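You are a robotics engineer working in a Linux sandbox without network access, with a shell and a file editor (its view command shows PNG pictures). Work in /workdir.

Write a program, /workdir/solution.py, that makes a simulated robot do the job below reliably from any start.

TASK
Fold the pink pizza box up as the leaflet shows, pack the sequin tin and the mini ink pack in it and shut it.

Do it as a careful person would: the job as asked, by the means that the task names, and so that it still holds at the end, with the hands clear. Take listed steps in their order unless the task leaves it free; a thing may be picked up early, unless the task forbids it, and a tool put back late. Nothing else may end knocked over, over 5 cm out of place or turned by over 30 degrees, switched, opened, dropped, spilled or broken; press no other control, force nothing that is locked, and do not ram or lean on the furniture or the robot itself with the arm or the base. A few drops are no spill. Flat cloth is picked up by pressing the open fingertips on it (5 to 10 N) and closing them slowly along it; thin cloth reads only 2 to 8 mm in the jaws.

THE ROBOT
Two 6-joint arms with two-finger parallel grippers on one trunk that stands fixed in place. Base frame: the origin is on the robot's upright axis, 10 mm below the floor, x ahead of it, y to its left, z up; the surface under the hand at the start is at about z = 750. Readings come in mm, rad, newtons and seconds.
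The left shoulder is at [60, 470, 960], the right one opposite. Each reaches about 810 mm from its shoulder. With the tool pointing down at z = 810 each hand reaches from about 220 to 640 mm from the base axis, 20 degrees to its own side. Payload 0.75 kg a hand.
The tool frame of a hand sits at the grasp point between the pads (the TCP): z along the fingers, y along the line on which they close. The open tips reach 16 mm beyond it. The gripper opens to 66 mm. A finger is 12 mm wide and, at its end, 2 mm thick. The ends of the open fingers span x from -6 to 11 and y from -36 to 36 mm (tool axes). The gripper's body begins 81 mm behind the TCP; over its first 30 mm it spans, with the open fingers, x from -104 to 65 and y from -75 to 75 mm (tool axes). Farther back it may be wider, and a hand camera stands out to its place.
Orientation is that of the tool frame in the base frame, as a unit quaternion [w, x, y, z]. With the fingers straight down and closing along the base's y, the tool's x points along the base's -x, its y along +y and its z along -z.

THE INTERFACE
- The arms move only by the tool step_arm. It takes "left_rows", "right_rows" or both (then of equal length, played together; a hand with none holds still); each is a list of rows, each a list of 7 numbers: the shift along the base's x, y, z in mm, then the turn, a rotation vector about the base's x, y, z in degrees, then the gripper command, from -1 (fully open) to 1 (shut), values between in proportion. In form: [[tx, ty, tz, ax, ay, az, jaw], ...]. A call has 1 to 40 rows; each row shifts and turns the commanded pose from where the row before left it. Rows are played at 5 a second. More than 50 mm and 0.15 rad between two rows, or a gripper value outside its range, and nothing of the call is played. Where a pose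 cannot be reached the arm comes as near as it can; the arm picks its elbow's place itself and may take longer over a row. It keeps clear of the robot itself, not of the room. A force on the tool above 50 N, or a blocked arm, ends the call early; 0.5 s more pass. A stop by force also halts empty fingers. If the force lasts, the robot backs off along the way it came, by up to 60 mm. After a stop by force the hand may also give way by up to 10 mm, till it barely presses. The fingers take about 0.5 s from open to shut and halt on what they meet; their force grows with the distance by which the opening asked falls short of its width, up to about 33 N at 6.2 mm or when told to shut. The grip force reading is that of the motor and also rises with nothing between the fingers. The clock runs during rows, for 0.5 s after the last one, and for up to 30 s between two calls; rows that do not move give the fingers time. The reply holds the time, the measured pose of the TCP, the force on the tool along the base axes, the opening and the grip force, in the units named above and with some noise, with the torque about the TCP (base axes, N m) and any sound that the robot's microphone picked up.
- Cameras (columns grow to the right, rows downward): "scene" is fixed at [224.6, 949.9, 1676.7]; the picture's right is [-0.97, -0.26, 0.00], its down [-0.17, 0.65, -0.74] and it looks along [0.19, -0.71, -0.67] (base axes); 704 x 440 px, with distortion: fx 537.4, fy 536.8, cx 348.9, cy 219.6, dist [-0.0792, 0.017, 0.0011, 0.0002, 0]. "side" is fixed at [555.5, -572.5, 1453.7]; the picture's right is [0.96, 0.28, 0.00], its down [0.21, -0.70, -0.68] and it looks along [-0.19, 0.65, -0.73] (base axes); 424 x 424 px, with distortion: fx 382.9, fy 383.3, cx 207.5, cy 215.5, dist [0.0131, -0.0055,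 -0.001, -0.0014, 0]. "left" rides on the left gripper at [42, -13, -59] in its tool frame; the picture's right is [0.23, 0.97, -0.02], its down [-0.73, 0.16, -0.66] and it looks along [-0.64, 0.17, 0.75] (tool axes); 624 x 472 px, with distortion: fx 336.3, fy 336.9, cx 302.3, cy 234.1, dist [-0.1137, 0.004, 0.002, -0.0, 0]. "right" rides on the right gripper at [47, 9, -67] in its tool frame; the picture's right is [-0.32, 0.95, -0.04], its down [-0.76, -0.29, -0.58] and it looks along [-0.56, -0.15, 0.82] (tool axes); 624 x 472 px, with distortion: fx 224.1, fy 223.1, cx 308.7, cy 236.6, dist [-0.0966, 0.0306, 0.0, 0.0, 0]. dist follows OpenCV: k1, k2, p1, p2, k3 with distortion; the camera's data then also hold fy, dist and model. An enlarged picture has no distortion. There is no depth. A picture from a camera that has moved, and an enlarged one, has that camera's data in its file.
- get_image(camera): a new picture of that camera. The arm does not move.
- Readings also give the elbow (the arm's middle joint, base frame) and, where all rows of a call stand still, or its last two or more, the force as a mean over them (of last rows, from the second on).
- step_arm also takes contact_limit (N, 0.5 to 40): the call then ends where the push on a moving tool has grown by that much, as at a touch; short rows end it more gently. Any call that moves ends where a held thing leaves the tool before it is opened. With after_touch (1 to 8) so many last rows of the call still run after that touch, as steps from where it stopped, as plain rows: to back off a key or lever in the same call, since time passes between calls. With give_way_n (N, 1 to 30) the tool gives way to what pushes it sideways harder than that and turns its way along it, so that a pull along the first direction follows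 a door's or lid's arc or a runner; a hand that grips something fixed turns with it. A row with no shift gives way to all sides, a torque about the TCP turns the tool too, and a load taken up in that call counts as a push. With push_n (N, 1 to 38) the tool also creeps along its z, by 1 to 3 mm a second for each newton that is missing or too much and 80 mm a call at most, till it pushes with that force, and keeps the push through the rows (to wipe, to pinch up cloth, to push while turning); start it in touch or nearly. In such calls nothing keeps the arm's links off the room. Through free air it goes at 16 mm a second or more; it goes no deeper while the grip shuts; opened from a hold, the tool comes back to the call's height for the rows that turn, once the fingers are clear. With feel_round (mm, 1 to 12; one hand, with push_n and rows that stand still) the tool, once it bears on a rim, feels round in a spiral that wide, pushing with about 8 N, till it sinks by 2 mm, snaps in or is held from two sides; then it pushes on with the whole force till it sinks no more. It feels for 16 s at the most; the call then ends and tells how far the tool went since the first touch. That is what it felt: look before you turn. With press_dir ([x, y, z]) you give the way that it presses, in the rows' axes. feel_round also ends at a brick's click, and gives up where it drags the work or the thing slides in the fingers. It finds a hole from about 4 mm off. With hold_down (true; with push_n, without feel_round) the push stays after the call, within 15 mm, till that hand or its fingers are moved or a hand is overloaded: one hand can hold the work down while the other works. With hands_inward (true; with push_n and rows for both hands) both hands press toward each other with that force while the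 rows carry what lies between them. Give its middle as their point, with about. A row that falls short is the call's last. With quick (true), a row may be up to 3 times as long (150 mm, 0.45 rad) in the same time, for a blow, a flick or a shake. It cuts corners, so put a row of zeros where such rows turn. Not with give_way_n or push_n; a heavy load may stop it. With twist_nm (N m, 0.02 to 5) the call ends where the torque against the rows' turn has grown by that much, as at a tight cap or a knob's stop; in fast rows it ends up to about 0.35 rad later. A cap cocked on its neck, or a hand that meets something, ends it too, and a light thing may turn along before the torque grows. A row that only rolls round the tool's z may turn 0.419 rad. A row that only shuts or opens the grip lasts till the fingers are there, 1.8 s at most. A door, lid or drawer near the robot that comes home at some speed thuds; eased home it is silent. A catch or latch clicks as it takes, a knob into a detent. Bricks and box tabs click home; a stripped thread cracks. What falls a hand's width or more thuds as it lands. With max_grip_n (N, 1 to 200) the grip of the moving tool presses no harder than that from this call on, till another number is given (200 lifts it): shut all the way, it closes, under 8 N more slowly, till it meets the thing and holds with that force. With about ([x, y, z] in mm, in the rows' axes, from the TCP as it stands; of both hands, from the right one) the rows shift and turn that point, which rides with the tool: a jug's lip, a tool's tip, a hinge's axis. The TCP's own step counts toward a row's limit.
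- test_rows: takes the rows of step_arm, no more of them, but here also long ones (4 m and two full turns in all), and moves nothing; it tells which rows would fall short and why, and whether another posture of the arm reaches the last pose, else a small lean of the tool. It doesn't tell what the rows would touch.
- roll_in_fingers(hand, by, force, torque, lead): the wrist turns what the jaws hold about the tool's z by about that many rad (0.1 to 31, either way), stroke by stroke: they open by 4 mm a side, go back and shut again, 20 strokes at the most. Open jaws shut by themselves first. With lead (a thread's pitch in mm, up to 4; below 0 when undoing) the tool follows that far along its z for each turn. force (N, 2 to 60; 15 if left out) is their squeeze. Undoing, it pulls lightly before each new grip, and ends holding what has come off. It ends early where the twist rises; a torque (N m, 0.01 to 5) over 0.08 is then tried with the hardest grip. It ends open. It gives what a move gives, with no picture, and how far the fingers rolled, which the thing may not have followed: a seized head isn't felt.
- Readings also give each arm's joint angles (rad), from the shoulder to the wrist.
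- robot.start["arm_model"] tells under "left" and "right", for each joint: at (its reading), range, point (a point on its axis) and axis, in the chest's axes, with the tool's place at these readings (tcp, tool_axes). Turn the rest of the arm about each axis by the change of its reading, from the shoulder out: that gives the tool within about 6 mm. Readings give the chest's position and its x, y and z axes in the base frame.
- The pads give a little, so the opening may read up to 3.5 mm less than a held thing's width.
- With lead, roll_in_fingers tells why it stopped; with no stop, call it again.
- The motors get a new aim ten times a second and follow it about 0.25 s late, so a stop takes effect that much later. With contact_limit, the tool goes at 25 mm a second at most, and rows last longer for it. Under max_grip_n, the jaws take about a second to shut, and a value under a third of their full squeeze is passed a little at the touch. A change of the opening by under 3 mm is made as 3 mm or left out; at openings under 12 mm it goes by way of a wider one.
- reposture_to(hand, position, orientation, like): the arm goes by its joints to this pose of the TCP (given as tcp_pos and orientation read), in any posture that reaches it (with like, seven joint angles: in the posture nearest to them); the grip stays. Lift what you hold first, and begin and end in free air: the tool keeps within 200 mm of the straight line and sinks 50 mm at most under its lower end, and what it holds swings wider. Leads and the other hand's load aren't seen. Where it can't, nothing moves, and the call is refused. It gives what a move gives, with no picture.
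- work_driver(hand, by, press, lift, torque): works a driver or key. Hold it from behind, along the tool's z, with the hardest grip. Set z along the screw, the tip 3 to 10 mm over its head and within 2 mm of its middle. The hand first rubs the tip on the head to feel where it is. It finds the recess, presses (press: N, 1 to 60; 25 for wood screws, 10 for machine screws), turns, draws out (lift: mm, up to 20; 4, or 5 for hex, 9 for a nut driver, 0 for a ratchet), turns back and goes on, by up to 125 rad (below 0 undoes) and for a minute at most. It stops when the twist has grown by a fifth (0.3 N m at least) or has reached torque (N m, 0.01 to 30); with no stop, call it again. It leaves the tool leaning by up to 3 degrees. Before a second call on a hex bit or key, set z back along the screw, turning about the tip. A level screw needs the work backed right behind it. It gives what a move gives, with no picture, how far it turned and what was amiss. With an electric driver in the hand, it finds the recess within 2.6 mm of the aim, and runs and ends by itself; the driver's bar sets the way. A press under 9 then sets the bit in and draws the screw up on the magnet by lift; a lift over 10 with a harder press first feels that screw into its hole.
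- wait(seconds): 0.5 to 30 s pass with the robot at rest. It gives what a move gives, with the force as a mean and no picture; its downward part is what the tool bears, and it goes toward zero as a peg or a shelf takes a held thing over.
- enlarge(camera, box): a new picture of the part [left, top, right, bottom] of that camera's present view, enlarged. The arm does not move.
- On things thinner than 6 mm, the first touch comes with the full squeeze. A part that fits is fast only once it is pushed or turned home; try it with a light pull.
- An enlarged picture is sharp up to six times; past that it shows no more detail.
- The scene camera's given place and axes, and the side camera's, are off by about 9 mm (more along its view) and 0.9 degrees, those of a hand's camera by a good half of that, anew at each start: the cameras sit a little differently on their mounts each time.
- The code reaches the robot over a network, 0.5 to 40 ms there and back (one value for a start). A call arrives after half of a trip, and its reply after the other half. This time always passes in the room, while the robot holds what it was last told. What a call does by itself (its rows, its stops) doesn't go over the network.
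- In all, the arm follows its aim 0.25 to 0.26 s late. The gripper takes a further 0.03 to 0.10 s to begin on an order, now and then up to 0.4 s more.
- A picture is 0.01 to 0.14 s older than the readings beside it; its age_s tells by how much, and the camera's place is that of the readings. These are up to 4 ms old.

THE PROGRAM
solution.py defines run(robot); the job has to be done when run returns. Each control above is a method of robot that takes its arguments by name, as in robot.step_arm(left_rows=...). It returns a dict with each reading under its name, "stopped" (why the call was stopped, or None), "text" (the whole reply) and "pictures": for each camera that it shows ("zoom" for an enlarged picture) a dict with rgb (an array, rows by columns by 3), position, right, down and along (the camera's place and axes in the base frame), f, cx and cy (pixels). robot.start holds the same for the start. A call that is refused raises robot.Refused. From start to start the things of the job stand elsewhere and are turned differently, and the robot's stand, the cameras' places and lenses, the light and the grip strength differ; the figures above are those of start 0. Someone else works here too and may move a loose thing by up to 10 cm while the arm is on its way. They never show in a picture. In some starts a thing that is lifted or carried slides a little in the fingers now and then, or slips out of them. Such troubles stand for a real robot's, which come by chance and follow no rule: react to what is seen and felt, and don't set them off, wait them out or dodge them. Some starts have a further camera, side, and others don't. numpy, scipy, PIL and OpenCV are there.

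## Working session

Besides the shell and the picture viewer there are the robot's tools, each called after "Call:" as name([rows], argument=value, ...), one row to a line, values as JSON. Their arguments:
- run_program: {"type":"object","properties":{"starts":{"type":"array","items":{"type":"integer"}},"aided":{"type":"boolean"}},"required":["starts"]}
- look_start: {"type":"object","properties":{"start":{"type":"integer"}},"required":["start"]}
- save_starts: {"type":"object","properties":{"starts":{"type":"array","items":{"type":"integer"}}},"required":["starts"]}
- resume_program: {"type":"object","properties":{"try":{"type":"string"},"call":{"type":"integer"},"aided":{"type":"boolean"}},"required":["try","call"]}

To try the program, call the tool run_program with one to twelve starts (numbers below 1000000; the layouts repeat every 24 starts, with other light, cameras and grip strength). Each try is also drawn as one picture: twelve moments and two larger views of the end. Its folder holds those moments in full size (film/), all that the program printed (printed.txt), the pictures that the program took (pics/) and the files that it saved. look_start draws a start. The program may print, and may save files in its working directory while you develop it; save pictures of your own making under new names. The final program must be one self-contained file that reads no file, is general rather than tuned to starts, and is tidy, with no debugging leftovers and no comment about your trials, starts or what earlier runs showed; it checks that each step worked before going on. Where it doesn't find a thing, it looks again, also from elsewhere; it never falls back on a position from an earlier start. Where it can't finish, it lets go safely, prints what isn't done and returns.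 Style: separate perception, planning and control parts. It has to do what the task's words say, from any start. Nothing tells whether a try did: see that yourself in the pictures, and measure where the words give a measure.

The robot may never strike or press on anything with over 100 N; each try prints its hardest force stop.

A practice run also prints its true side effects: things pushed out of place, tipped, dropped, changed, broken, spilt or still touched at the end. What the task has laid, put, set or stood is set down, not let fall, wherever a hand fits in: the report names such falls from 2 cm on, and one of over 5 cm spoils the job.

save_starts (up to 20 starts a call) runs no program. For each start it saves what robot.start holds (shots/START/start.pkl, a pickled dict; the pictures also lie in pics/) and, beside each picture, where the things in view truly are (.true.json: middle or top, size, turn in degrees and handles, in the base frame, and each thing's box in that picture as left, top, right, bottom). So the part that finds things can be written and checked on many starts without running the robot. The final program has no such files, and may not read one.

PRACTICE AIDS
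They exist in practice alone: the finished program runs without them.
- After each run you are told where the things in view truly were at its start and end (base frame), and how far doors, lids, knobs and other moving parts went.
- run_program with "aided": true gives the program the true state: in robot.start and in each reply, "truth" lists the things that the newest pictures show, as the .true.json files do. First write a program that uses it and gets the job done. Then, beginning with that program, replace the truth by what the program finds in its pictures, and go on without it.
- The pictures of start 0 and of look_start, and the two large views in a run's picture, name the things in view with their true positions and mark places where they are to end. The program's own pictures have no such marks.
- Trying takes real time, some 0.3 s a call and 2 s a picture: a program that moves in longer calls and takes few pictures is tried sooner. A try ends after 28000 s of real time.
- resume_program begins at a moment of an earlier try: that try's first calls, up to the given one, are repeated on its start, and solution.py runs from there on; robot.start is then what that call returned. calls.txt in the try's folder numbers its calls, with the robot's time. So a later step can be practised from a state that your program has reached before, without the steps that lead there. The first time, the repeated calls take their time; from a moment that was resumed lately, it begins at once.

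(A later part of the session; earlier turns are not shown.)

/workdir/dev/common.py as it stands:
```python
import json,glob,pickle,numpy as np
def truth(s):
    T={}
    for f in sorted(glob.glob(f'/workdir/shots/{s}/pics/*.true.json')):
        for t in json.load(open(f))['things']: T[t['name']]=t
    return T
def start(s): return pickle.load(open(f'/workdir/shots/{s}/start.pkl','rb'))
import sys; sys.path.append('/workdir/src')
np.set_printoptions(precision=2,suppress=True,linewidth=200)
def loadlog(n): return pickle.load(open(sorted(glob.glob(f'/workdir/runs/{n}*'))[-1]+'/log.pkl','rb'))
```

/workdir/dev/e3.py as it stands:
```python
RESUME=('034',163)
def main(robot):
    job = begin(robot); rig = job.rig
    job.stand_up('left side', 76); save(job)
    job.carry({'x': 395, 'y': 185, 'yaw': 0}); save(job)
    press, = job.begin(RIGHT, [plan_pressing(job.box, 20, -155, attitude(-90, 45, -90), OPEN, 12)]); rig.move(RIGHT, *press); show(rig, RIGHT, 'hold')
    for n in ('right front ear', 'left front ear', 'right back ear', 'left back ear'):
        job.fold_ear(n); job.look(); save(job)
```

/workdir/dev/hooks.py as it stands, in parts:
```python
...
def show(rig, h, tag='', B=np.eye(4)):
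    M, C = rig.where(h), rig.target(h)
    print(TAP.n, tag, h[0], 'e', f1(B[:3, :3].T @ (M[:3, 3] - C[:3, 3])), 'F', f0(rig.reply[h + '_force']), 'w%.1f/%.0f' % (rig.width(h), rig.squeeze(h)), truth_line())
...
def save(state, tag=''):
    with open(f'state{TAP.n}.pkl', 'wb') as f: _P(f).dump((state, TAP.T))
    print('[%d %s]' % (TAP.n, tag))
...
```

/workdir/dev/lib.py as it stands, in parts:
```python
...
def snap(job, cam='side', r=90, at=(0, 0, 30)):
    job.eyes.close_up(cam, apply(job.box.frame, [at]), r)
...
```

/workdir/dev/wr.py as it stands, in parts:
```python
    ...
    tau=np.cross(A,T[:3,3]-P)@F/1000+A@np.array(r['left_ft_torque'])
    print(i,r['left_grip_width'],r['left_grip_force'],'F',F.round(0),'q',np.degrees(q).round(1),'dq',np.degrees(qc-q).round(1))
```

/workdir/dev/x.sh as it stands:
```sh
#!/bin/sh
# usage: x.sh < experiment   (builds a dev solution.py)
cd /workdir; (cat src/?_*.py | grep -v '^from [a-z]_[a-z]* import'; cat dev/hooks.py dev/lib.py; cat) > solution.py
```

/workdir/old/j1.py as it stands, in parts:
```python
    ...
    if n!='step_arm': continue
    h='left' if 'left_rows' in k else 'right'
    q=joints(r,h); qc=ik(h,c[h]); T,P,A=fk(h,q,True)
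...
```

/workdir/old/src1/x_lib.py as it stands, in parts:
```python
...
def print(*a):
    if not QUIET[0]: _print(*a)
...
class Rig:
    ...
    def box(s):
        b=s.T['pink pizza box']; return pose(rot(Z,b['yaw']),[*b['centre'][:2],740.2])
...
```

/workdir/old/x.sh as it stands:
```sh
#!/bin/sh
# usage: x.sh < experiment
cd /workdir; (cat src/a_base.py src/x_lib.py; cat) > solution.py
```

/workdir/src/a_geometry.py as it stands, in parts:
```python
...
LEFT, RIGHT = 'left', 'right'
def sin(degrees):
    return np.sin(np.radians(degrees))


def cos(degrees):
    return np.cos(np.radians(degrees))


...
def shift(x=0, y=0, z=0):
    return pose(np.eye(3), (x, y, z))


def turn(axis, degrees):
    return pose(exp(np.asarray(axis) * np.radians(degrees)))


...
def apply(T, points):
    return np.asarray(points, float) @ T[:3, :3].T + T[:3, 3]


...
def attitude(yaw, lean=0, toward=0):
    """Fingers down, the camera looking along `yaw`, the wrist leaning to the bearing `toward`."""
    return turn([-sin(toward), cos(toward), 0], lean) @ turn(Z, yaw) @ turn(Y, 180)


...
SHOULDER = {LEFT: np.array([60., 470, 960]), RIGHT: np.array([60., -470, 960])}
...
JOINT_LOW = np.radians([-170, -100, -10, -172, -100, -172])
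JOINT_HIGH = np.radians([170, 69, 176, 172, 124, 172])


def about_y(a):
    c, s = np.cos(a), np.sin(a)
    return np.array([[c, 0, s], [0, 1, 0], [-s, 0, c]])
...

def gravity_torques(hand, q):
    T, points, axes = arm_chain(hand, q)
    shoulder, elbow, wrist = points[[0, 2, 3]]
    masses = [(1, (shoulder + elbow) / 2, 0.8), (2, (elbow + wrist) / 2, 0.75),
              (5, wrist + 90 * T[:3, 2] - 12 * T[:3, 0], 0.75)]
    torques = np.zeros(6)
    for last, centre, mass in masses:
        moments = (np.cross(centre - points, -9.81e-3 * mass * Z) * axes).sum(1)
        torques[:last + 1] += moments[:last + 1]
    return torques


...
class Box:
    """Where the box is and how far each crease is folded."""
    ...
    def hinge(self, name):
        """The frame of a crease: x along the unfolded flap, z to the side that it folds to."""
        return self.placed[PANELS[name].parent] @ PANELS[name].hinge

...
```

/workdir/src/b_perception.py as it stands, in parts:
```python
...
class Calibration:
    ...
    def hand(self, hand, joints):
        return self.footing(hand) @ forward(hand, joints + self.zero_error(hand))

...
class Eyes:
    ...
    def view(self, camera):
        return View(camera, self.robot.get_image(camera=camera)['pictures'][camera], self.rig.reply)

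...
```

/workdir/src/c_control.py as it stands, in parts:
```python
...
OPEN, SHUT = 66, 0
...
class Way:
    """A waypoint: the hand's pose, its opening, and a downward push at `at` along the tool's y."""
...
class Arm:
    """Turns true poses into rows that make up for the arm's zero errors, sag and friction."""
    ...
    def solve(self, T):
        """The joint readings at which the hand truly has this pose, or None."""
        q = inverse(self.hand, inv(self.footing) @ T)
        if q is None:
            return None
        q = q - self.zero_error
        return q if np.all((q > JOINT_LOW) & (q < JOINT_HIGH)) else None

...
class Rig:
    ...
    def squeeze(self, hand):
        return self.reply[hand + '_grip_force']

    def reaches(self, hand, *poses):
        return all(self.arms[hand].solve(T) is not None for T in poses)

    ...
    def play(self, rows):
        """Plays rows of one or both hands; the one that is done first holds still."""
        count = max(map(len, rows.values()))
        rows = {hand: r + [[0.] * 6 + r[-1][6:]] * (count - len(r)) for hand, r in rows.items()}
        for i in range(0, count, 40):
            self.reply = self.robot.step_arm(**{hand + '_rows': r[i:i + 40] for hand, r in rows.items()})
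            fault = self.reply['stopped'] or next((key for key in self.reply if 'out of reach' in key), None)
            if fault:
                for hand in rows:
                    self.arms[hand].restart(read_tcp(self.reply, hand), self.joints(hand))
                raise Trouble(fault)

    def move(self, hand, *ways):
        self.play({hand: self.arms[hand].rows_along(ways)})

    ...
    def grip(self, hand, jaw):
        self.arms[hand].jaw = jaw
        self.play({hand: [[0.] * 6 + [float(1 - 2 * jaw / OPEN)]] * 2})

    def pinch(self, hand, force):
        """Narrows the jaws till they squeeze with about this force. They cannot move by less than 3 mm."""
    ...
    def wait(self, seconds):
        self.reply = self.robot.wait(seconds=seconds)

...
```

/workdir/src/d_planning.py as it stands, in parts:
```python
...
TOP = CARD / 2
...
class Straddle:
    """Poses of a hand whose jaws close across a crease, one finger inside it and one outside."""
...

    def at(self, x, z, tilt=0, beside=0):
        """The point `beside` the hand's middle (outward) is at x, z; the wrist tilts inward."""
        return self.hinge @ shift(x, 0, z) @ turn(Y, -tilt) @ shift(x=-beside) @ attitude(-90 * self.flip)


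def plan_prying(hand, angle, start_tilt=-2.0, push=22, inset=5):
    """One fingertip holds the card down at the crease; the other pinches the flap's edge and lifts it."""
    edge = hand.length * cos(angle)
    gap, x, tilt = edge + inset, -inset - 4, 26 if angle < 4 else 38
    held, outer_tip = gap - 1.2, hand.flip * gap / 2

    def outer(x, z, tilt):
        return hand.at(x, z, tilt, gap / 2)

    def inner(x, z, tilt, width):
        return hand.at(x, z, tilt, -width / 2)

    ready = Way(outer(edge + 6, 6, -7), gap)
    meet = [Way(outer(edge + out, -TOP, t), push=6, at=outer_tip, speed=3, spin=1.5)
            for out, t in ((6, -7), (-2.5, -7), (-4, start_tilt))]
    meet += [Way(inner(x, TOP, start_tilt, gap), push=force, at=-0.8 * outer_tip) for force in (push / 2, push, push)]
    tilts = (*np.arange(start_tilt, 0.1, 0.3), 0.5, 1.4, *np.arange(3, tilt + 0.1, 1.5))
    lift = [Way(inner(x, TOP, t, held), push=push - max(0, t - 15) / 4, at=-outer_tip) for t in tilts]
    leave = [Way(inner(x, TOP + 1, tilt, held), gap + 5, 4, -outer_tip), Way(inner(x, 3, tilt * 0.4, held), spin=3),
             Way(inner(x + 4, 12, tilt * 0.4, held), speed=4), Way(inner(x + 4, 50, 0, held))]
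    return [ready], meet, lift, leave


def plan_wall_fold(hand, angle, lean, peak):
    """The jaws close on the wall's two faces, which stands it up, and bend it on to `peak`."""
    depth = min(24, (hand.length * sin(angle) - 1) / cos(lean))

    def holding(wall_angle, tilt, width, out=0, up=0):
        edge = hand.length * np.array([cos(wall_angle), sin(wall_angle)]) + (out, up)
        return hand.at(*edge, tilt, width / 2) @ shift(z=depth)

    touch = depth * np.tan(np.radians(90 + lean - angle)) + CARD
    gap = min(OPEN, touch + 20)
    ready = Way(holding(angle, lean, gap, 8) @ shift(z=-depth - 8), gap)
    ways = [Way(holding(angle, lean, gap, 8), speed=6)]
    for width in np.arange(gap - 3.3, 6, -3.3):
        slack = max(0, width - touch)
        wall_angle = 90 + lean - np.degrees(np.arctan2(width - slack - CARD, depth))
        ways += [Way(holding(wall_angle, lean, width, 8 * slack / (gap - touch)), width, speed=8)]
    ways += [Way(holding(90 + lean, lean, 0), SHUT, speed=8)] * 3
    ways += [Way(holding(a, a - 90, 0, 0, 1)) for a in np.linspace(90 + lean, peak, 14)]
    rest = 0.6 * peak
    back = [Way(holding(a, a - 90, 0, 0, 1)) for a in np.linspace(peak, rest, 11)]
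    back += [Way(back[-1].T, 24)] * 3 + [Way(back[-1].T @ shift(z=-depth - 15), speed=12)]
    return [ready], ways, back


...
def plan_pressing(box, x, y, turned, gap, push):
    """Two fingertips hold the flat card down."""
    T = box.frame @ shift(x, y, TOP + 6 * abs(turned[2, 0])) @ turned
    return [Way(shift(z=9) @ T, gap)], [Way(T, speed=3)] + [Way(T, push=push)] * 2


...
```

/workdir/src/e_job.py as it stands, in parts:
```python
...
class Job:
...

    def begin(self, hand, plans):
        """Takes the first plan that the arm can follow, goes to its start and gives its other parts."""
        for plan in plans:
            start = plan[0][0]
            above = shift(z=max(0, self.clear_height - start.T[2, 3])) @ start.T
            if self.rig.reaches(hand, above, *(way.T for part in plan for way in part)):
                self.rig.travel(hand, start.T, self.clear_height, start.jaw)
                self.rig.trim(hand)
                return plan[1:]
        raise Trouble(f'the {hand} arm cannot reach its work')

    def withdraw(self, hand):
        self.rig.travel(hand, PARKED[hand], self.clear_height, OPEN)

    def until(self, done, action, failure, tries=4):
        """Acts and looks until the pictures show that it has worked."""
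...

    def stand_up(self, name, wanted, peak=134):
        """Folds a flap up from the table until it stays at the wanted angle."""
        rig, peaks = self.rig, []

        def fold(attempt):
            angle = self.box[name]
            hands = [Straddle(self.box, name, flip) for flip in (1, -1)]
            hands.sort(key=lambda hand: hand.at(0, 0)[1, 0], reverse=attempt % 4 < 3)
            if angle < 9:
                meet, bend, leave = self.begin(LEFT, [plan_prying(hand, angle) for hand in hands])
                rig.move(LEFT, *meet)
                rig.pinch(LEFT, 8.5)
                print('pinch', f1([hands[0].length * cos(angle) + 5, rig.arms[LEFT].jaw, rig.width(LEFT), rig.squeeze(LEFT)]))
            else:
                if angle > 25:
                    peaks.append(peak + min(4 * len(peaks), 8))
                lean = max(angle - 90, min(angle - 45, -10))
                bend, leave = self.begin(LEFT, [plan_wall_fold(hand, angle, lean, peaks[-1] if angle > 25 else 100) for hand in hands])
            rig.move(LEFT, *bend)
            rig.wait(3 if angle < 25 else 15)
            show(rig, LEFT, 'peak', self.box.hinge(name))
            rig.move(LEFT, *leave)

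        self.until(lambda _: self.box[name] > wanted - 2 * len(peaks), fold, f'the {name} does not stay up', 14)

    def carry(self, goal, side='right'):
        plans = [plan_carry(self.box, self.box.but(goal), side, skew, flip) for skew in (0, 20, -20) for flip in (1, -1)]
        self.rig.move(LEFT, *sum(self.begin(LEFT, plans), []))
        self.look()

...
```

View /workdir/dev/a.png

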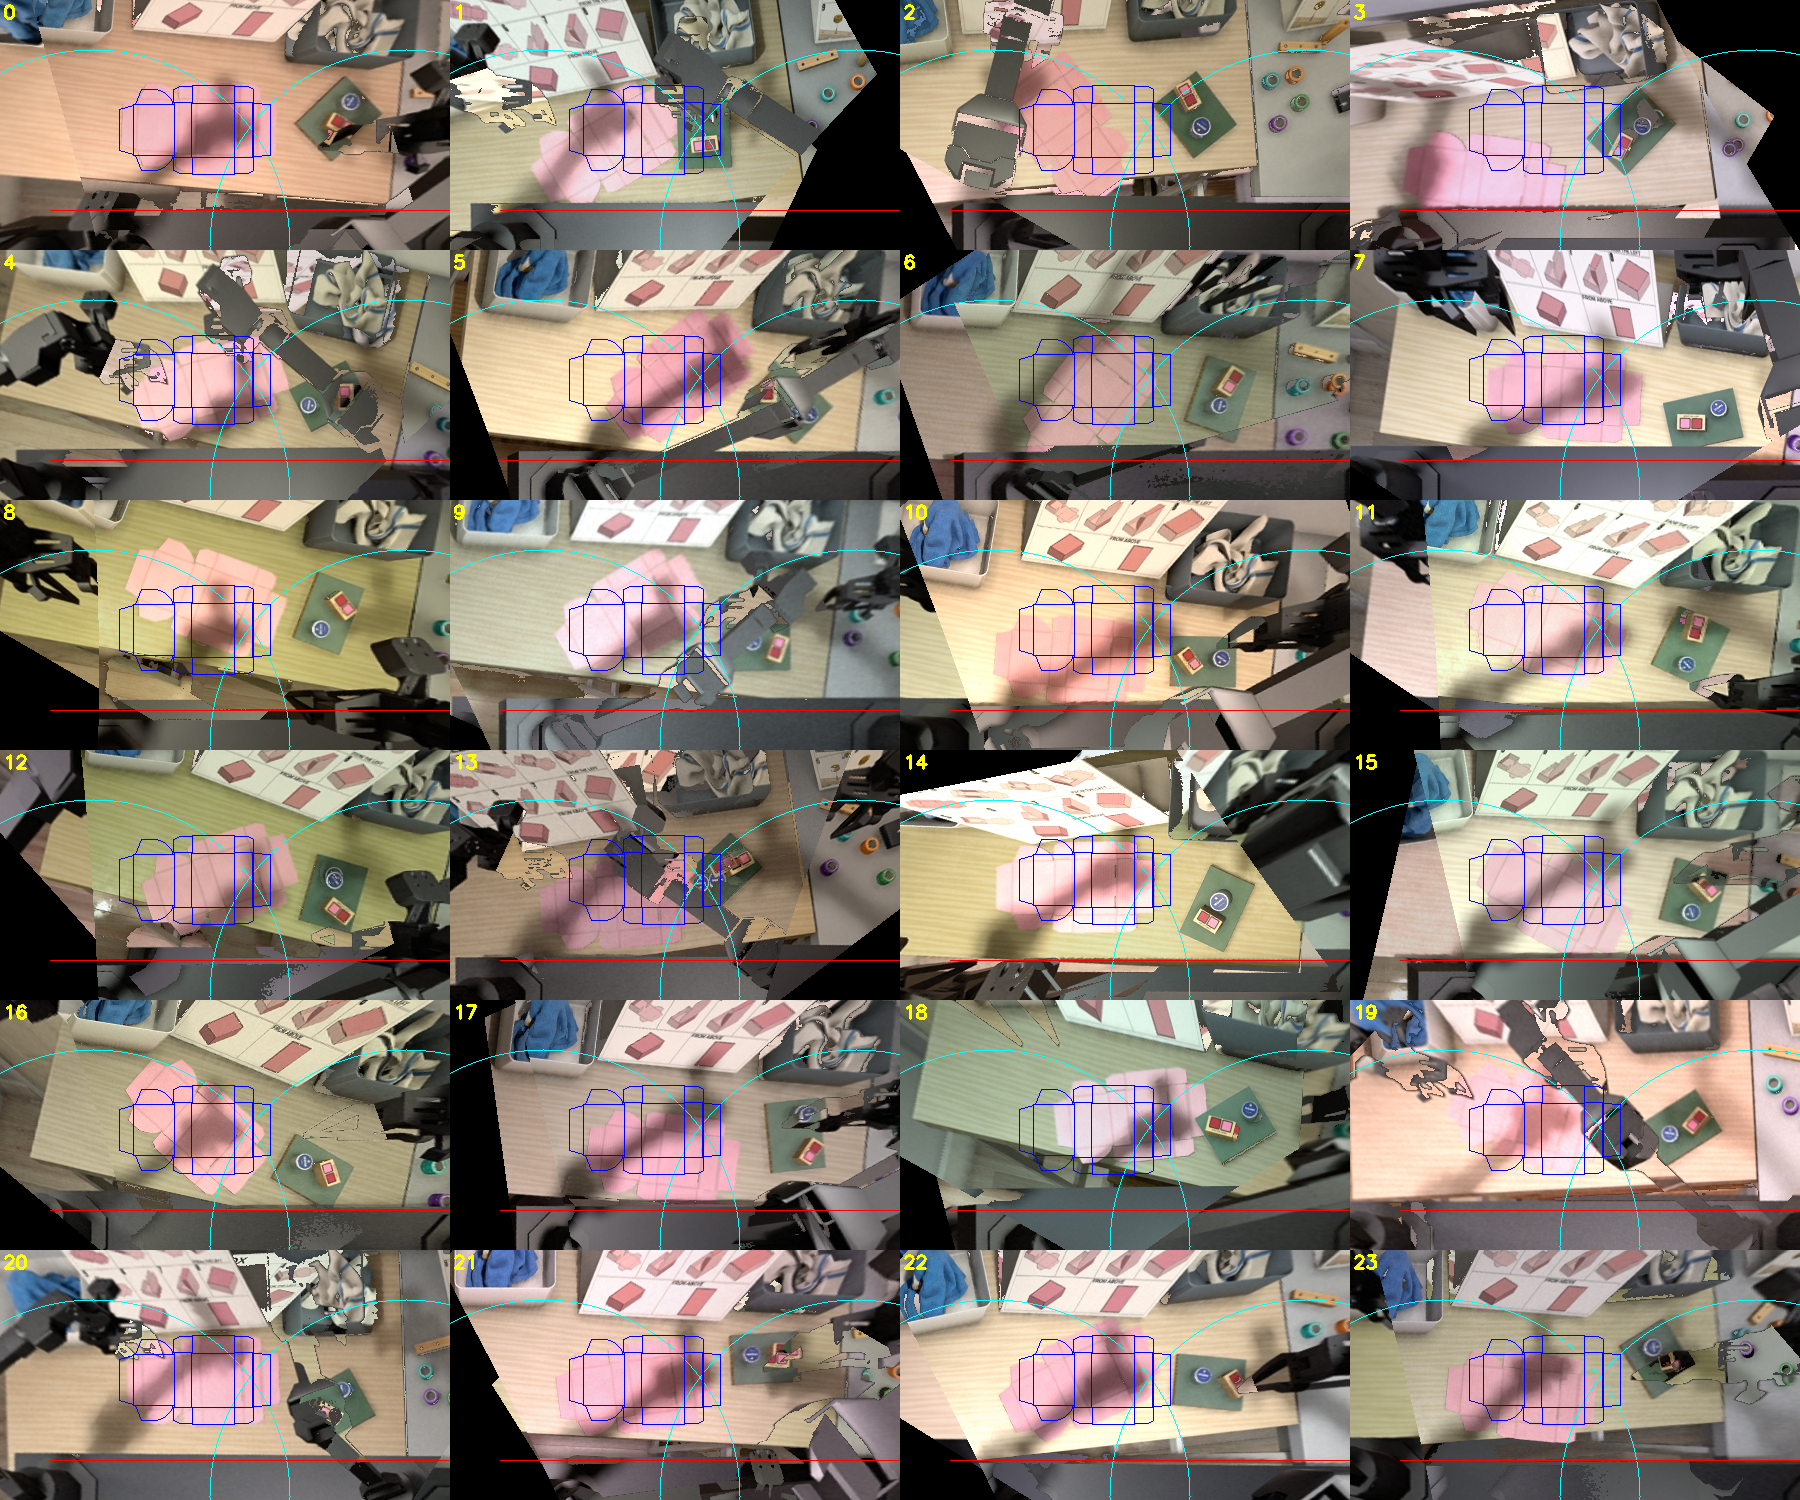

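```bash
cd /workdir
python3 - <<'E'
p='src/a_geometry.py'; s=open(p).read()
s=s.replace("""JOINT_HIGH = np.radians([170, 69, 176, 172, 124, 172])
""","""JOINT_HIGH = np.radians([170, 69, 176, 172, 124, 172])
HAND_BODY = np.array([(x, y, -97.) for x in (-15, 15) for y in (-75, 75)]
                     + [(x, y, -97.) for x in (-104, 65) for y in (-25, 25)])
PLATFORM_FRONT, PLATFORM_TOP = 183, 848
""")
s=s.replace("""def gravity_torques""","""def meets_platform(T):
    body = apply(T, HAND_BODY)
    return bool(np.any((body[:, 0] < PLATFORM_FRONT) & (body[:, 2] < PLATFORM_TOP)))


def gravity_torques""")
open(p,'w').write(s)
p='src/c_control.py'; s=open(p).read()
s=s.replace("return all(self.arms[hand].solve(T) is not None for T in poses)","return all(self.arms[hand].solve(T) is not None and not meets_platform(T) for T in poses)")
open(p,'w').write(s)
p='src/d_planning.py'; s=open(p).read()
a=s.index('def plan_prying'); b=s.index('def plan_wall_fold')
s=s[:a]+'''def plan_prying(hand, angle, start_tilt=-2.0, tilt=42, push=22, inset=6):
    """One fingertip holds the card down at the crease; the other pinches the flap's edge and lifts it."""
    edge = hand.length * cos(angle)
    gap, x = edge + inset, -inset - 4
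    held, outer_tip = gap - 1.2, hand.flip * gap / 2

    def outer(x, z, tilt):
        return hand.at(x, z, tilt, gap / 2)

    def inner(x, z, tilt, width):
        return hand.at(x, z, tilt, -width / 2)

    def lifting(tilts, width):
        return [Way(inner(x, TOP, t, width), push=push - max(0, t - 15) / 4, at=-outer_tip) for t in tilts]

    ready = Way(outer(edge + 6, 6, -7), gap)
    meet = [Way(outer(edge + out, -TOP, t), push=6, at=outer_tip, speed=3, spin=1.5)
            for out, t in ((6, -7), (-2.5, -7), (-4, start_tilt))]
    meet += [Way(inner(x, TOP, start_tilt, gap), push=force, at=-0.8 * outer_tip) for force in (push / 2, push, push)]
    lift = lifting((*np.arange(start_tilt, 0.1, 0.3), 0.5, 1.4, *np.arange(3, 22, 1.5)), held)
    lift_on = lifting(np.arange(22, tilt + 0.1, 2), held - 3)
    leave = [Way(inner(x, TOP + 1, tilt, held), gap + 5, 4, -outer_tip), Way(inner(x, 3, tilt * 0.4, held), spin=3),
             Way(inner(x + 4, 12, tilt * 0.4, held), speed=4), Way(inner(x + 4, 50, 0, held))]
    return [ready], meet, lift, lift_on, leave


'''+s[b:]
s=s.replace("gap = min(OPEN, touch + 20)","gap = min(OPEN, touch + 24)")
open(p,'w').write(s)
p='src/e_job.py'; s=open(p).read()
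a=s.index('    def stand_up'); b=s.index('    def carry')
s=s[:a]+'''    def straddles(self, name):
        return sorted((Straddle(self.box, name, flip) for flip in (1, -1)), key=lambda hand: -hand.at(0, 0)[1, 0])

    def pry(self, name):
        rig = self.rig
        meet, lift, lift_on, leave = self.begin(LEFT, [plan_prying(hand, self.box[name]) for hand in self.straddles(name)])
        rig.move(LEFT, *meet)
        rig.pinch(LEFT, 8.5)
        show(rig, LEFT, 'pinch', self.box.hinge(name))
        rig.move(LEFT, *lift)
        show(rig, LEFT, 'half', self.box.hinge(name))
        for _ in range(2):
            if rig.squeeze(LEFT) < 9:
                rig.grip(LEFT, rig.arms[LEFT].jaw - 3.2)
        rig.move(LEFT, *lift_on)
        rig.wait(15)
        show(rig, LEFT, 'peak', self.box.hinge(name))
        rig.move(LEFT, *leave)

    def stand_up(self, name, wanted, peak=134):
        """Folds a flap up from the table until it stays at the wanted angle."""
        rig, peaks, tried = self.rig, [], [0]

        def fold(attempt):
            angle = self.box[name]
            top = peak + min(4 * len(peaks), 8) if angle > 30 else 100
            leans = [max(angle - 90, min(angle - slope, -10)) for slope in (48, 44, 40, 36)[:2 + attempt // 2]]
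            plans = [plan_wall_fold(hand, angle, lean, top) for lean in leans for hand in self.straddles(name)
                     if angle > 30 or angle > max(13, tried[0] + 1)]
            if not any(self.can_follow(LEFT, plan) for plan in plans):
                tried[0] = 0
                return self.pry(name)
            tried[0] = angle
            if angle > 30:
                peaks.append(top)
            bend, leave = self.begin(LEFT, plans)
            rig.move(LEFT, *bend)
            rig.wait(15 if angle > 30 else 1)
            show(rig, LEFT, 'fork', self.box.hinge(name))
            rig.move(LEFT, *leave)

        self.until(lambda _: self.box[name] > wanted - 2 * len(peaks), fold, f'the {name} does not stay up', 10)

'''+s[b:]
s=s.replace('''    def begin(self, hand, plans):
        """Takes the first plan that the arm can follow, goes to its start and gives its other parts."""
        for plan in plans:
            start = plan[0][0]
            above = shift(z=max(0, self.clear_height - start.T[2, 3])) @ start.T
            if self.rig.reaches(hand, above, *(way.T for part in plan for way in part)):
''','''    def can_follow(self, hand, plan):
        start = plan[0][0].T
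        above = shift(z=max(0, self.clear_height - start[2, 3])) @ start
        return self.rig.reaches(hand, above, *(way.T for part in plan for way in part))

    def begin(self, hand, plans):
        """Takes the first plan that the arm can follow, goes to its start and gives its other parts."""
        for plan in plans:
            if self.can_follow(hand, plan):
                start = plan[0][0]
''')
open(p,'w').write(s)
E
dev/x.sh < dev/e3.py
```

```text
(no output)
```

Call:
resume_program(try="034_start0", call=163, aided=true)

```text
start 0: the program ran to its end; ended at 597 s after 110 calls; force stops 0; side effects: swap box inner is still touched; picture: runs/041_start0/film.png
truly, at the start (base frame, mm): pink pizza box middle [417.0, 109.0, 750.0], turned -2.0 degrees; sequin tin middle [489.0, -254.0, 766.0], turned -36.0 degrees; pink pizza box inside top [417.0, 110.0, 751.0], turned -2.0 degrees; mini ink pack middle [420.0, -230.0, 766.0], turned -120.0 degrees; pink pizza box left side middle [310.0, 112.0, 750.0], turned to -0.0 degrees (shut 90.0, open 0.0); pink pizza box left back ear middle [314.0, 202.0, 750.0], turned to 0.0 degrees (shut 90.0, open 0.0); small project board middle [444.0, -245.0, 753.0], turned 44.0 degrees; pink pizza box inner wall middle [412.0, -38.0, 750.0], turned to 0.0 degrees (shut 90.0, open 0.0); pink pizza box back wall middle [420.0, 199.0, 750.0], turned to -0.0 degrees (shut 90.0, open 0.0); pink pizza box left front ear middle [308.0, 21.0, 750.0], turned to -0.0 degrees (shut 90.0, open 0.0); pink pizza box wall top middle [413.0, -10.0, 750.0], turned to -0.0 degrees (shut 90.0, open 0.0); pink pizza box left lid wing middle [326.0, 293.0, 750.0], turned to 0.0 degrees (shut 90.0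, open 0.0); pink pizza box front wall middle [414.0, 18.0, 750.0], turned to -0.0 degrees (shut 90.0, open 0.0); pink pizza box lid middle [423.0, 286.0, 750.0], turned to 0.0 degrees (shut 90.0, open 0.0); pink pizza box right side middle [524.0, 105.0, 750.0], turned to -0.0 degrees (shut 90.0, open 0.0); pink pizza box right back ear middle [527.0, 195.0, 750.0], turned to 0.0 degrees (shut 90.0, open 0.0)
truly, at the end (base frame, mm): pink pizza box middle [393.0, 189.0, 751.0], turned 0.0 degrees; sequin tin middle [489.0, -254.0, 766.0], turned -36.0 degrees; pink pizza box inside top [393.0, 191.0, 752.0], turned 0.0 degrees; mini ink pack middle [420.0, -230.0, 766.0], turned -120.0 degrees; pink pizza box inner wall middle [393.0, 42.0, 750.0], turned to 0.1 degrees (shut 90.0, open 0.0); pink pizza box wall top middle [393.0, 70.0, 750.0], turned to -0.1 degrees (shut 90.0, open 0.0); pink pizza box front wall middle [393.0, 99.0, 751.0], turned to -0.0 degrees (shut 90.0, open 0.0); pink pizza box right front ear middle [451.0, 121.0, 781.0], turned to 77.2 degrees (shut 90.0, open 0.0); pink pizza box left front ear middle [337.0, 120.0, 780.0], turned to 76.8 degrees (shut 90.0, open 0.0); pink pizza box right side middle [479.0, 190.0, 776.0], turned to 79.9 degrees (shut 90.0, open 0.0); pink pizza box left side middle [308.0, 189.0, 776.0], turned to 81.6 degrees (shut 90.0, open 0.0); pink pizza box right back ear middle [452.0, 258.0, 781.0], turned to 76.4 degrees (shut 90.0, open 0.0); pink pizza box left back ear middle [335.0, 258.0, 780.0], turned to 77.1 degrees (shut 90.0, open 0.0); pink pizza box back wall middle [393.0, 280.0, 751.0], turned to 0.0 degrees (shut 90.0, open 0.0); small project board middle [444.0, -245.0, 753.0], turned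 44.0 degrees; pink pizza box lid flap middle [392.0, 450.0, 751.0], turned to 0.1 degrees (shut 90.0, open 0.0)
truly, parts that move: pink pizza box left side turns from 90 (shut) to 0 (open) degrees: -0 at the start, -0 to 136.1 on the way, 81.6 at the end; pink pizza box left back ear turns from 90 (shut) to 0 (open) degrees: 0 at the start, 0 to 130.4 on the way, 77.1 at the end; pink pizza box inner wall turns from 90 (shut) to 0 (open) degrees: 0 at the start, 0 to 1.1 on the way, 0.1 at the end; pink pizza box back wall turns from 90 (shut) to 0 (open) degrees: -0 at the start, -0.9 to 0.1 on the way, 0 at the end; pink pizza box left front ear turns from 90 (shut) to 0 (open) degrees: -0 at the start, -0 to 130 on the way, 76.8 at the end; pink pizza box wall top turns from 90 (shut) to 0 (open) degrees: -0 at the start, -0.1 to 0.7 on the way, -0.1 at the end; pink pizza box left lid wing turns from 90 (shut) to 0 (open) degrees: 0 at the start, 0 to 0.5 on the way, 0.4 at the end; pink pizza box front wall turns from 90 (shut) to 0 (open) degrees: -0 at the start, -1.9 to 0.7 on the way, -0 at the end
171 pinch l e 4.3 -0.7 1.2 F -2 -0 30 w51.9/8 box 404 190 751 1 0 RS78
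172 half l e 4.5 -0.6 0.3 F -16 12 24 w51.2/6 box 404 190 750 1 0 LS24 RS78
175 peak l e 4.8 1.4 0.4 F -16 10 20 w48.3/7 box 407 188 750 1 0 LS45 RS78
    box 416 188 751 2 0 LS22 RS78
186 fork l e -3.1 0.5 2.0 F -9 7 2 w2.4/8 box 423 190 751 2 1 LS93 RS78
    box 419 190 751 3 0 LS49 RS78
Trying again: stopped in row 16 (left hand): the held thing left the tool; the commanded pose is now the measured one
    box 421 193 751 4 0 LS49 RS78
210 fork l e -0.4 -0.7 -0.7 F -14 8 4 w1.5/6 box 424 194 751 3 1 LS136 RS78
    box 421 195 751 4 0 LS81 RS78
[217 ]
    box 393 190 751 0 0 LS81 RS77
[226 ]
229 hold r e -2.7 0.0 -2.5 F 5 8 10 w66.0/0 box 393 190 751 0 0 LS81 RS77
233 ear l e 0.0 0.4 0.1 F 10 -10 -3 w0.9/33 box 393 190 751 0 0 LS81 RS85 RFE130
    box 393 190 751 0 0 LS81 RS80 RFE77
[240 ]
244 ear l e -0.1 0.4 -1.2 F 5 -9 -6 w0.9/34 box 393 190 751 0 0 LS84 LFE130 RS80 RFE77
    box 393 190 751 0 0 LS81 LFE77 RS80 RFE77
[251 ]
255 ear l e -1.7 -1.2 1.2 F -11 6 1 w0.9/33 box 393 189 752 0 0 FW-2 LS81 LFE77 RS84 RFE77 RBE129
    box 393 189 751 0 0 LS81 LFE77 RS80 RFE77 RBE76
[262 ]
266 ear l e 0.7 -0.1 0.4 F -7 7 3 w0.9/33 box 393 189 751 0 0 LS84 LFE77 LBE130 RS80 RFE77 RBE76
    box 393 189 751 0 0 LS82 LFE77 LBE77 RS80 RFE77 RBE76
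[273 ]
```

```bash
cd /workdir && python3 - <<'E'
import sys; sys.path.append('dev')
from common import *
import glob
for run in sorted(glob.glob('runs/03[1-9]*'))+['runs/041']:
  try: L=loadlog(run[5:8])
  except Exception as e: continue
  for i,(n,k,r) in enumerate(L):
    R=k.get('left_rows')
    if n=='step_arm' and R and (R[-1][6]==1 or r['stopped']) and R[0][6]<1:
        w=[(1-x[6])*33 for x in R]; j=w.index(0) if 0 in w else len(w)
        print(run[5:8],i,len(R),j,np.array(w[max(0,j-6):j+1]),r['left_grip_width'],r['left_grip_force'],(r['stopped'] or '')[:20])
E
```

```text
032 39 17 14 [20.22 16.92 13.62 10.32  7.02  3.72  0.  ] 2.6 8.6 
032 49 13 10 [40.87 18.87 15.57 12.27  8.97  5.67  0.  ] 1.4 11.7 
032 59 12 9 [35.67 35.67 13.67 10.37  7.07  3.77  0.  ] 1.7 3.8 
032 70 11 8 [33.27 33.27 33.27 11.27  7.97  4.67  0.  ] 1.5 5.6 
033 3 21 7 [30.91 30.91 30.91 30.91  8.91  5.61  0.  ] 0.9 31.7 
033 15 21 7 [30.91 30.91 30.91 30.91  8.91  5.61  0.  ] 0.9 32.5 
033 27 29 7 [30.91 30.91 30.91 30.91  8.91  5.61  0.  ] 0.9 33.1 
033 38 29 7 [28.33 28.33 28.33 28.33  6.33  3.03  0.  ] 0.9 33.1 
033 50 28 6 [25.6 25.6 25.6 25.6 25.6  3.6  0. ] 0.9 33.5 
034 3 22 6 [30.35 30.35 30.35 30.35 30.35  8.35  0.  ] 0.9 32.5 
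036 30 16 16 [66. 66. 66. 66. 66. 66.] 47.8 5.4 stopped in row 8 (le
037 28 16 16 [62.08 62.08 62.08 62.08 62.08 62.08] 47.4 4.0 stopped in row 4 (le
038 37 29 12 [21.04 17.74 14.44 11.14  7.84  7.84  0.  ] 0.0 25.5 
038 48 29 12 [21.04 17.74 14.44 11.14  7.84  7.84  0.  ] 0.0 24.4 
038 59 29 12 [21.04 17.74 14.44 11.14  7.84  7.84  0.  ] 0.0 24.2 
038 70 29 12 [21.04 17.74 14.44 11.14  7.84  7.84  0.  ] 0.0 24.4 
038 81 29 12 [20.98 17.68 14.38 11.08  7.78  7.78  0.  ] 0.0 25.9 
038 92 29 12 [21.27 17.97 14.67 11.37  8.07  8.07  0.  ] 0.0 24.6 
041 22 34 16 [24.59 21.29 17.99 14.69 11.39  8.09  0.  ] 2.4 8.1 
041 33 33 16 [23.46 20.16 16.86 13.56 10.26  6.96  0.  ] 7.7 0.5 stopped in row 16 (l
041 46 33 16 [23.46 20.16 16.86 13.56 10.26  6.96  0.  ] 1.7 6.0 
041 69 27 4 [26. 26. 26. 26.  0.] 0.9 33.0 
041 80 27 4 [26. 26. 26. 26.  0.] 0.9 33.6 
041 91 27 4 [26. 26. 26. 26.  0.] 0.9 33.3 
041 102 27 4 [26. 26. 26. 26.  0.] 0.9 32.7 
```

View /workdir/runs/041_start0/film.png

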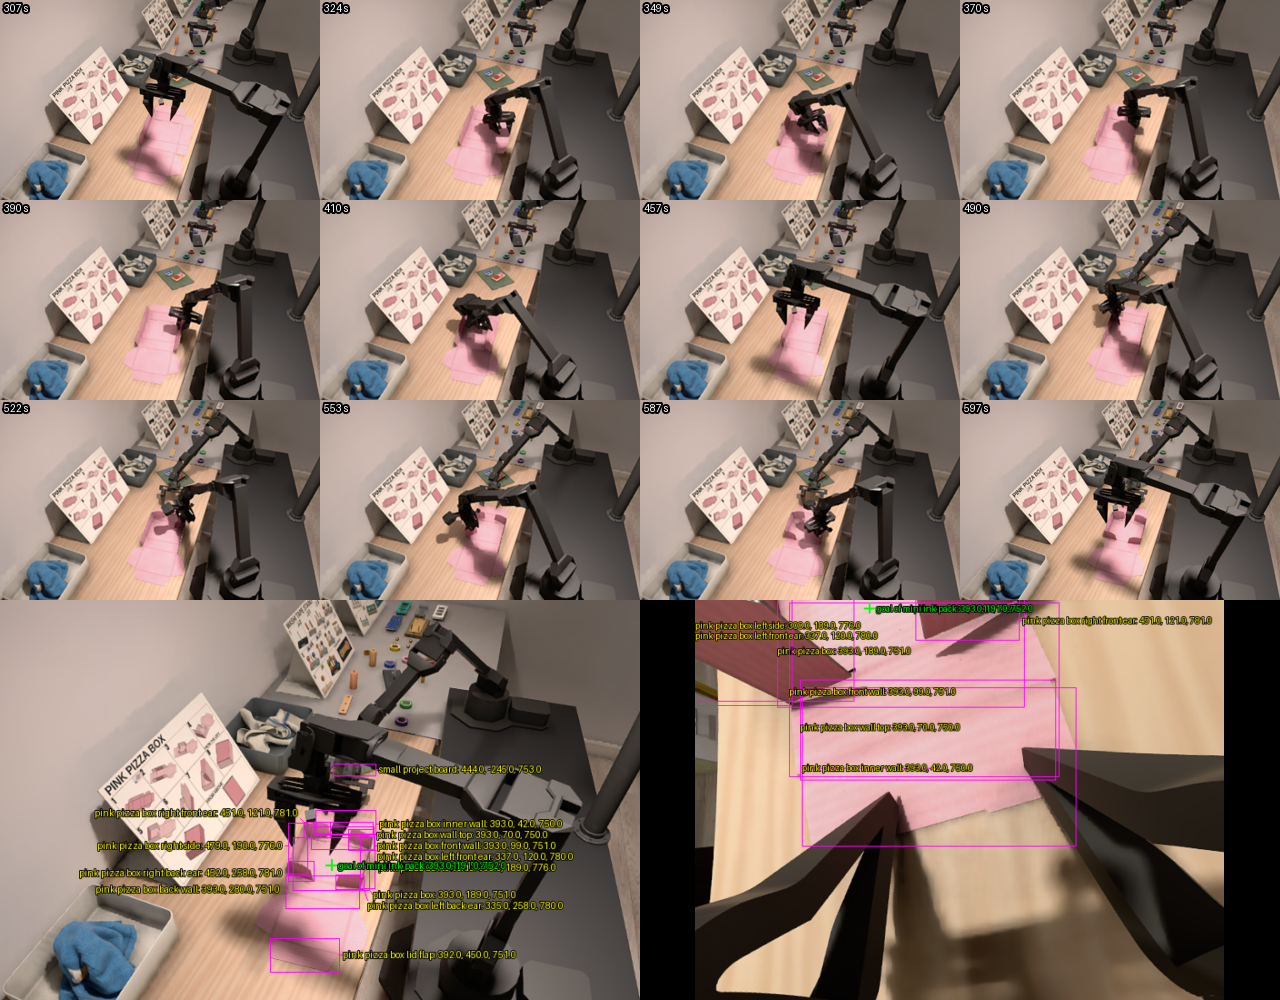

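```bash
cd /workdir
python3 - <<'E'
p='src/d_planning.py'; s=open(p).read()
s=s.replace('''    def at(self, x, z, tilt=0, beside=0):
        """The point `beside` the hand's middle (outward) is at x, z; the wrist tilts inward."""
        return self.hinge @ shift(x, 0, z) @ turn(Y, -tilt) @ shift(x=-beside) @ attitude(-90 * self.flip)
''','''    def at(self, x, z, tilt=0, beside=0, skew=0):
        """The point `beside` the hand's middle (outward) is at x, z.

        The wrist tilts inward by `tilt` and leans along the crease by `skew`.
        """
        return (self.hinge @ shift(x, 0, z) @ turn(Y, -tilt) @ shift(x=-beside)
                @ turn(X, skew) @ attitude(-90 * self.flip))
''')
s+='''

def plan_rolling(box, flip, skew):
    """The fingers slide under the front flap and stand its wall up; then one rolls the inner wall over."""
    hand = Straddle(box, 'front wall', flip, skew / 3)

    def way(x, z, lean, width, **more):
        return Way(hand.at(x, z, -lean, width / 2, skew * (1 - (lean / 45) ** 2)), width, **more)

    ready = way(122, 20, 44, 4)
    sweep = [way(116, 4, 44, 4, speed=6), way(50, 5, 44, 4, speed=6)]
    sweep += [way(42 * cos(a) + 4, 42 * sin(a), 44, 4, speed=6) for a in range(15, 76, 10)]
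    roll = [way(x, 42, 40, width) for x, width in zip(np.linspace(13, 1, 7), np.linspace(8, 32, 7))]
    roll += [way(1, 42, lean, 32, spin=4) for lean in range(35, -1, -5)]
    roll += [way(1, z, 0, width) for z, width in zip(np.linspace(39, 14, 10), [32] * 7 + [28, 24, 20])]
    clamp = [Way(way(1, 14, 0, 6.4).T, SHUT)] * 4
    leave = [Way(clamp[0].T, 24)] * 3 + [Way(shift(z=60) @ clamp[0].T, speed=12)]
    return [ready], sweep, roll, clamp, leave
'''
open(p,'w').write(s)
E
cat > dev/e3.py <<'E'
RESUME=('041',273)
def main(robot):
    job = begin(robot); rig = job.rig
    job.withdraw(RIGHT)
    job.carry({'x': 375, 'y': 140, 'yaw': 10})
    job.pry('inner wall'); job.look(); save(job)
    press, = job.begin(LEFT, [plan_pressing(job.box, 0, 15, attitude(90, 38, 90), 4, 14)]); rig.move(LEFT, *press); show(rig, LEFT, 'hold')
    sweep, roll, clamp, leave = job.begin(RIGHT, [plan_rolling(job.box, f, k) for k in (20, 30) for f in (1, -1)])
    H = job.box.hinge('front wall')
    for part in (sweep[:1], sweep[1:2], sweep[2:6], sweep[6:], roll[:7], roll[7:11], roll[11:15], roll[15:], clamp):
        rig.move(RIGHT, *part); show(rig, RIGHT, '', H); snap(job, 'scene', 90, (0, -65, 40)); job.eyes.view(RIGHT)
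    rig.move(RIGHT, *leave); job.withdraw(RIGHT); job.look(); save(job)
E
dev/x.sh < dev/e3.py
```

```text
(no output)
```

Call:
resume_program(try="041_start0", call=273, aided=true)

```text
start 0: the program crashed; ended at 626 s after 11 calls; force stops 0; side effects: none; picture: runs/042_start0/film.png
truly, at the start (base frame, mm): pink pizza box middle [417.0, 109.0, 750.0], turned -2.0 degrees; sequin tin middle [489.0, -254.0, 766.0], turned -36.0 degrees; pink pizza box inside top [417.0, 110.0, 751.0], turned -2.0 degrees; mini ink pack middle [420.0, -230.0, 766.0], turned -120.0 degrees; pink pizza box left side middle [310.0, 112.0, 750.0], turned to -0.0 degrees (shut 90.0, open 0.0); pink pizza box left back ear middle [314.0, 202.0, 750.0], turned to 0.0 degrees (shut 90.0, open 0.0); small project board middle [444.0, -245.0, 753.0], turned 44.0 degrees; pink pizza box inner wall middle [412.0, -38.0, 750.0], turned to 0.0 degrees (shut 90.0, open 0.0); pink pizza box back wall middle [420.0, 199.0, 750.0], turned to -0.0 degrees (shut 90.0, open 0.0); pink pizza box left front ear middle [308.0, 21.0, 750.0], turned to -0.0 degrees (shut 90.0, open 0.0); pink pizza box wall top middle [413.0, -10.0, 750.0], turned to -0.0 degrees (shut 90.0, open 0.0); pink pizza box left lid wing middle [326.0, 293.0, 750.0], turned to 0.0 degrees (shut 90.0, open 0.0); pink pizza box front wall middle [414.0, 18.0, 750.0], turned to -0.0 degrees (shut 90.0, open 0.0); pink pizza box lid middle [423.0, 286.0, 750.0], turned to 0.0 degrees (shut 90.0, open 0.0); pink pizza box right side middle [524.0, 105.0, 750.0], turned to -0.0 degrees (shut 90.0, open 0.0); pink pizza box right back ear middle [527.0, 195.0, 750.0], turned to 0.0 degrees (shut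 90.0, open 0.0)
truly, at the end (base frame, mm): pink pizza box middle [373.0, 144.0, 751.0], turned 10.0 degrees; sequin tin middle [489.0, -254.0, 766.0], turned -36.0 degrees; pink pizza box inside top [373.0, 145.0, 752.0], turned 10.0 degrees; mini ink pack middle [420.0, -230.0, 766.0], turned -120.0 degrees; small project board middle [444.0, -245.0, 753.0], turned 44.0 degrees; pink pizza box lid flap middle [327.0, 400.0, 751.0], turned to 0.1 degrees (shut 90.0, open 0.0); purple dotty washi roll middle [315.0, -468.0, 756.0], turned -100.0 degrees; pink pizza box right lid wing middle [437.0, 339.0, 751.0], turned to 0.5 degrees (shut 90.0, open 0.0); pink pizza box lid middle [342.0, 319.0, 751.0], turned to 0.0 degrees (shut 90.0, open 0.0); pink pizza box right back ear middle [419.0, 222.0, 781.0], turned to 76.3 degrees (shut 90.0, open 0.0); teal dotty washi roll middle [418.0, -487.0, 756.0], turned -139.0 degrees; pink pizza box left lid wing middle [245.0, 305.0, 751.0], turned to 0.4 degrees (shut 90.0, open 0.0); pink pizza box back wall middle [357.0, 233.0, 751.0], turned to -0.0 degrees (shut 90.0, open 0.0); pink pizza box left back ear middle [304.0, 201.0, 780.0], turned to 77.1 degrees (shut 90.0, open 0.0); pink pizza box inner wall middle [399.0, -1.0, 751.0], turned to 0.0 degrees (shut 90.0, open 0.0); pink pizza box right side middle [458.0, 159.0, 776.0], turned to 78.8 degrees (shut 90.0, open 0.0)
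truly, parts that move: pink pizza box left side turns from 90 (shut) to 0 (open) degrees: -0 at the start, -0 to 136.1 on the way, 81.5 at the end; pink pizza box left back ear turns from 90 (shut) to 0 (open) degrees: 0 at the start, 0 to 130.4 on the way, 77.1 at the end; pink pizza box inner wall turns from 90 (shut) to 0 (open) degrees: 0 at the start, 0 to 1.1 on the way, 0 at the end; pink pizza box back wall turns from 90 (shut) to 0 (open) degrees: -0 at the start, -0.9 to 0.1 on the way, -0 at the end; pink pizza box left front ear turns from 90 (shut) to 0 (open) degrees: -0 at the start, -0 to 130 on the way, 76.8 at the end; pink pizza box wall top turns from 90 (shut) to 0 (open) degrees: -0 at the start, -0.1 to 0.7 on the way, -0 at the end; pink pizza box left lid wing turns from 90 (shut) to 0 (open) degrees: 0 at the start, 0 to 0.5 on the way, 0.4 at the end; pink pizza box front wall turns from 90 (shut) to 0 (open) degrees: -0 at the start, -1.9 to 0.7 on the way, 0.1 at the end
    box 373 144 751 10 0 LS82 LFE77 LBE77 RS79 RFE77 RBE76
Traceback (most recent call last):
  File "solution.py", line 1096, in run
    try: main(TAP)
         ~~~~^^^^^
  File "solution.py", line 1128, in main
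    job.pry('inner wall'); job.look(); save(job)
    ~~~~~~~^^^^^^^^^^^^^^
  File "solution.py", line 995, in pry
    meet, lift, lift_on, leave = self.begin(LEFT, [plan_prying(hand, self.box[name]) for hand in self.straddles(name)])
                                 ~~~~~~~~~~^^^^^^^^^^^^^^^^^^^^^^^^^^^^^^^^^^^^^^^^^^^^^^^^^^^^^^^^^^^^^^^^^^^^^^^^^^^^
  File "solution.py", line 963, in begin
    raise Trouble(f'the {hand} arm cannot reach its work')
<run_path>.Trouble: the left arm cannot reach its work
```

```bash
cd /workdir && cat > dev/feas.py <<'E'
from common import *
from d_planning import *
ARMS={h:Arm(h) for h in SHOULDER}
def ok(hand,plan,top=830):
    s=plan[0][0].T; Ts=[shift(z=max(0,top-s[2,3]))@s]+[w.T for p in plan for w in p]
    qs=[ARMS[hand].solve(T) for T in Ts]
    if any(q is None for q in qs) or any(meets_platform(T) for T in Ts): return False
    return min(q[2] for q in qs)>np.radians(11+22) and np.abs(np.diff(qs,axis=0)).max()<1.5
def chart(f,yaws=(0,),xs=range(450,290,-20),ys=range(300,60,-20),**v):
    print('    ',' | '.join(('yaw %d'%a).ljust(len(ys)) for a in yaws),' y',ys)
    for x in xs: print(x,'',' | '.join(''.join(str(f(Box(dict(x=x,y=y,z=742,yaw=a,**v)))) for y in ys) for a in yaws))
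E
cd dev; python3 - <<'E'
from feas import *
chart(lambda b:'.#'[any(ok(LEFT,plan_prying(Straddle(b,'inner wall',f),0)) for f in (1,-1))],(-20,-10,0,10,20))
for f in (1,-1):
  chart(lambda b:next((k//10 for k in (0,10,20,30,40) if ok(RIGHT,plan_rolling(b,f,k))),'.'),(-20,-10,0,10,20,30))
print(plan_rolling(Box(dict(x=0,y=0,z=0,yaw=0)),1,30)[3][0].T)
E
```

```text
     yaw -20      | yaw -10      | yaw 0        | yaw 10       | yaw 20        y range(300, 60, -20)
450  ########.... | #######..... | #####....... | ####........ | ###.........
430  #########... | #######..... | ######...... | #####....... | ####........
410  #########... | ########.... | #######..... | ######...... | #####.......
390  ##########.. | #########... | ########.... | #######..... | ######......
370  ##########.. | #########... | ########.... | #######..... | ......#.....
350  ###########. | ##########.. | #########... | ########.... | ............
330  ###########. | ##########.. | #########... | #......##... | ............
310  ############ | ###########. | ##########.. | ............ | ............
     yaw -20      | yaw -10      | yaw 0        | yaw 10       | yaw 20       | yaw 30        y range(300, 60, -20)
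450  ............ | ............ | ............ | ............ | ............ | ............
430  ............ | ............ | ............ | ............ | ............ | ............
410  ............ | ............ | ............ | ............ | ............ | ............
390  ............ | ............ | ............ | ............ | ............ | ............
370  ............ | ............ | ............ | ............ | ............ | ............
350  ............ | ............ | ............ | ............ | ............ | ............
330  ............ | ............ | ............ | ............ | ............ | ............
310  ............ | ............ | ............ | ............ | ............ | ............
     yaw -20      | yaw -10      | yaw 0        | yaw 10       | yaw 20       | yaw 30        y range(300, 60, -20)
450  ............ | ...........3 | ..........43 | .........432 | ...........2 | ............
430  ............ | ...........2 | ..........32 | .........432 | .........332 | ............
410  ...........2 | ..........31 | .........421 | ........4321 | ........4322 | ............
390  ...........0 | ..........21 | .........321 | ........4321 | .......43221 | ..........21
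370  ..........20 | .........310 | .........210 | ........3211 | .......43211 | .........221
350  ..........00 | .........200 | ........3210 | .......43210 | .......32210 | ........2211
330  ............ | .........100 | ........3100 | .......32100 | ......432110 | .......32110
310  ............ | .........000 | ........2100 | .......32100 | ......432100 | ......322110
[[  0.87   0.     0.5   10.  ]
 [  0.    -1.     0.   -62.4 ]
 [  0.5    0.    -0.87  14.  ]
 [  0.     0.     0.     1.  ]]
```

```bash
cd /workdir && python3 - <<'E'
p='dev/e3.py'; s=open(p).read()
s=s.replace("""    job.carry({'x': 375, 'y': 140, 'yaw': 10})
    job.pry('inner wall'); job.look(); save(job)
""","""    job.pry('inner wall'); job.look()
    job.carry({'x': 365, 'y': 120, 'yaw': 8}); save(job)
""")
open(p,'w').write(s)
E
dev/x.sh < dev/e3.py
```

```text
(no output)
```

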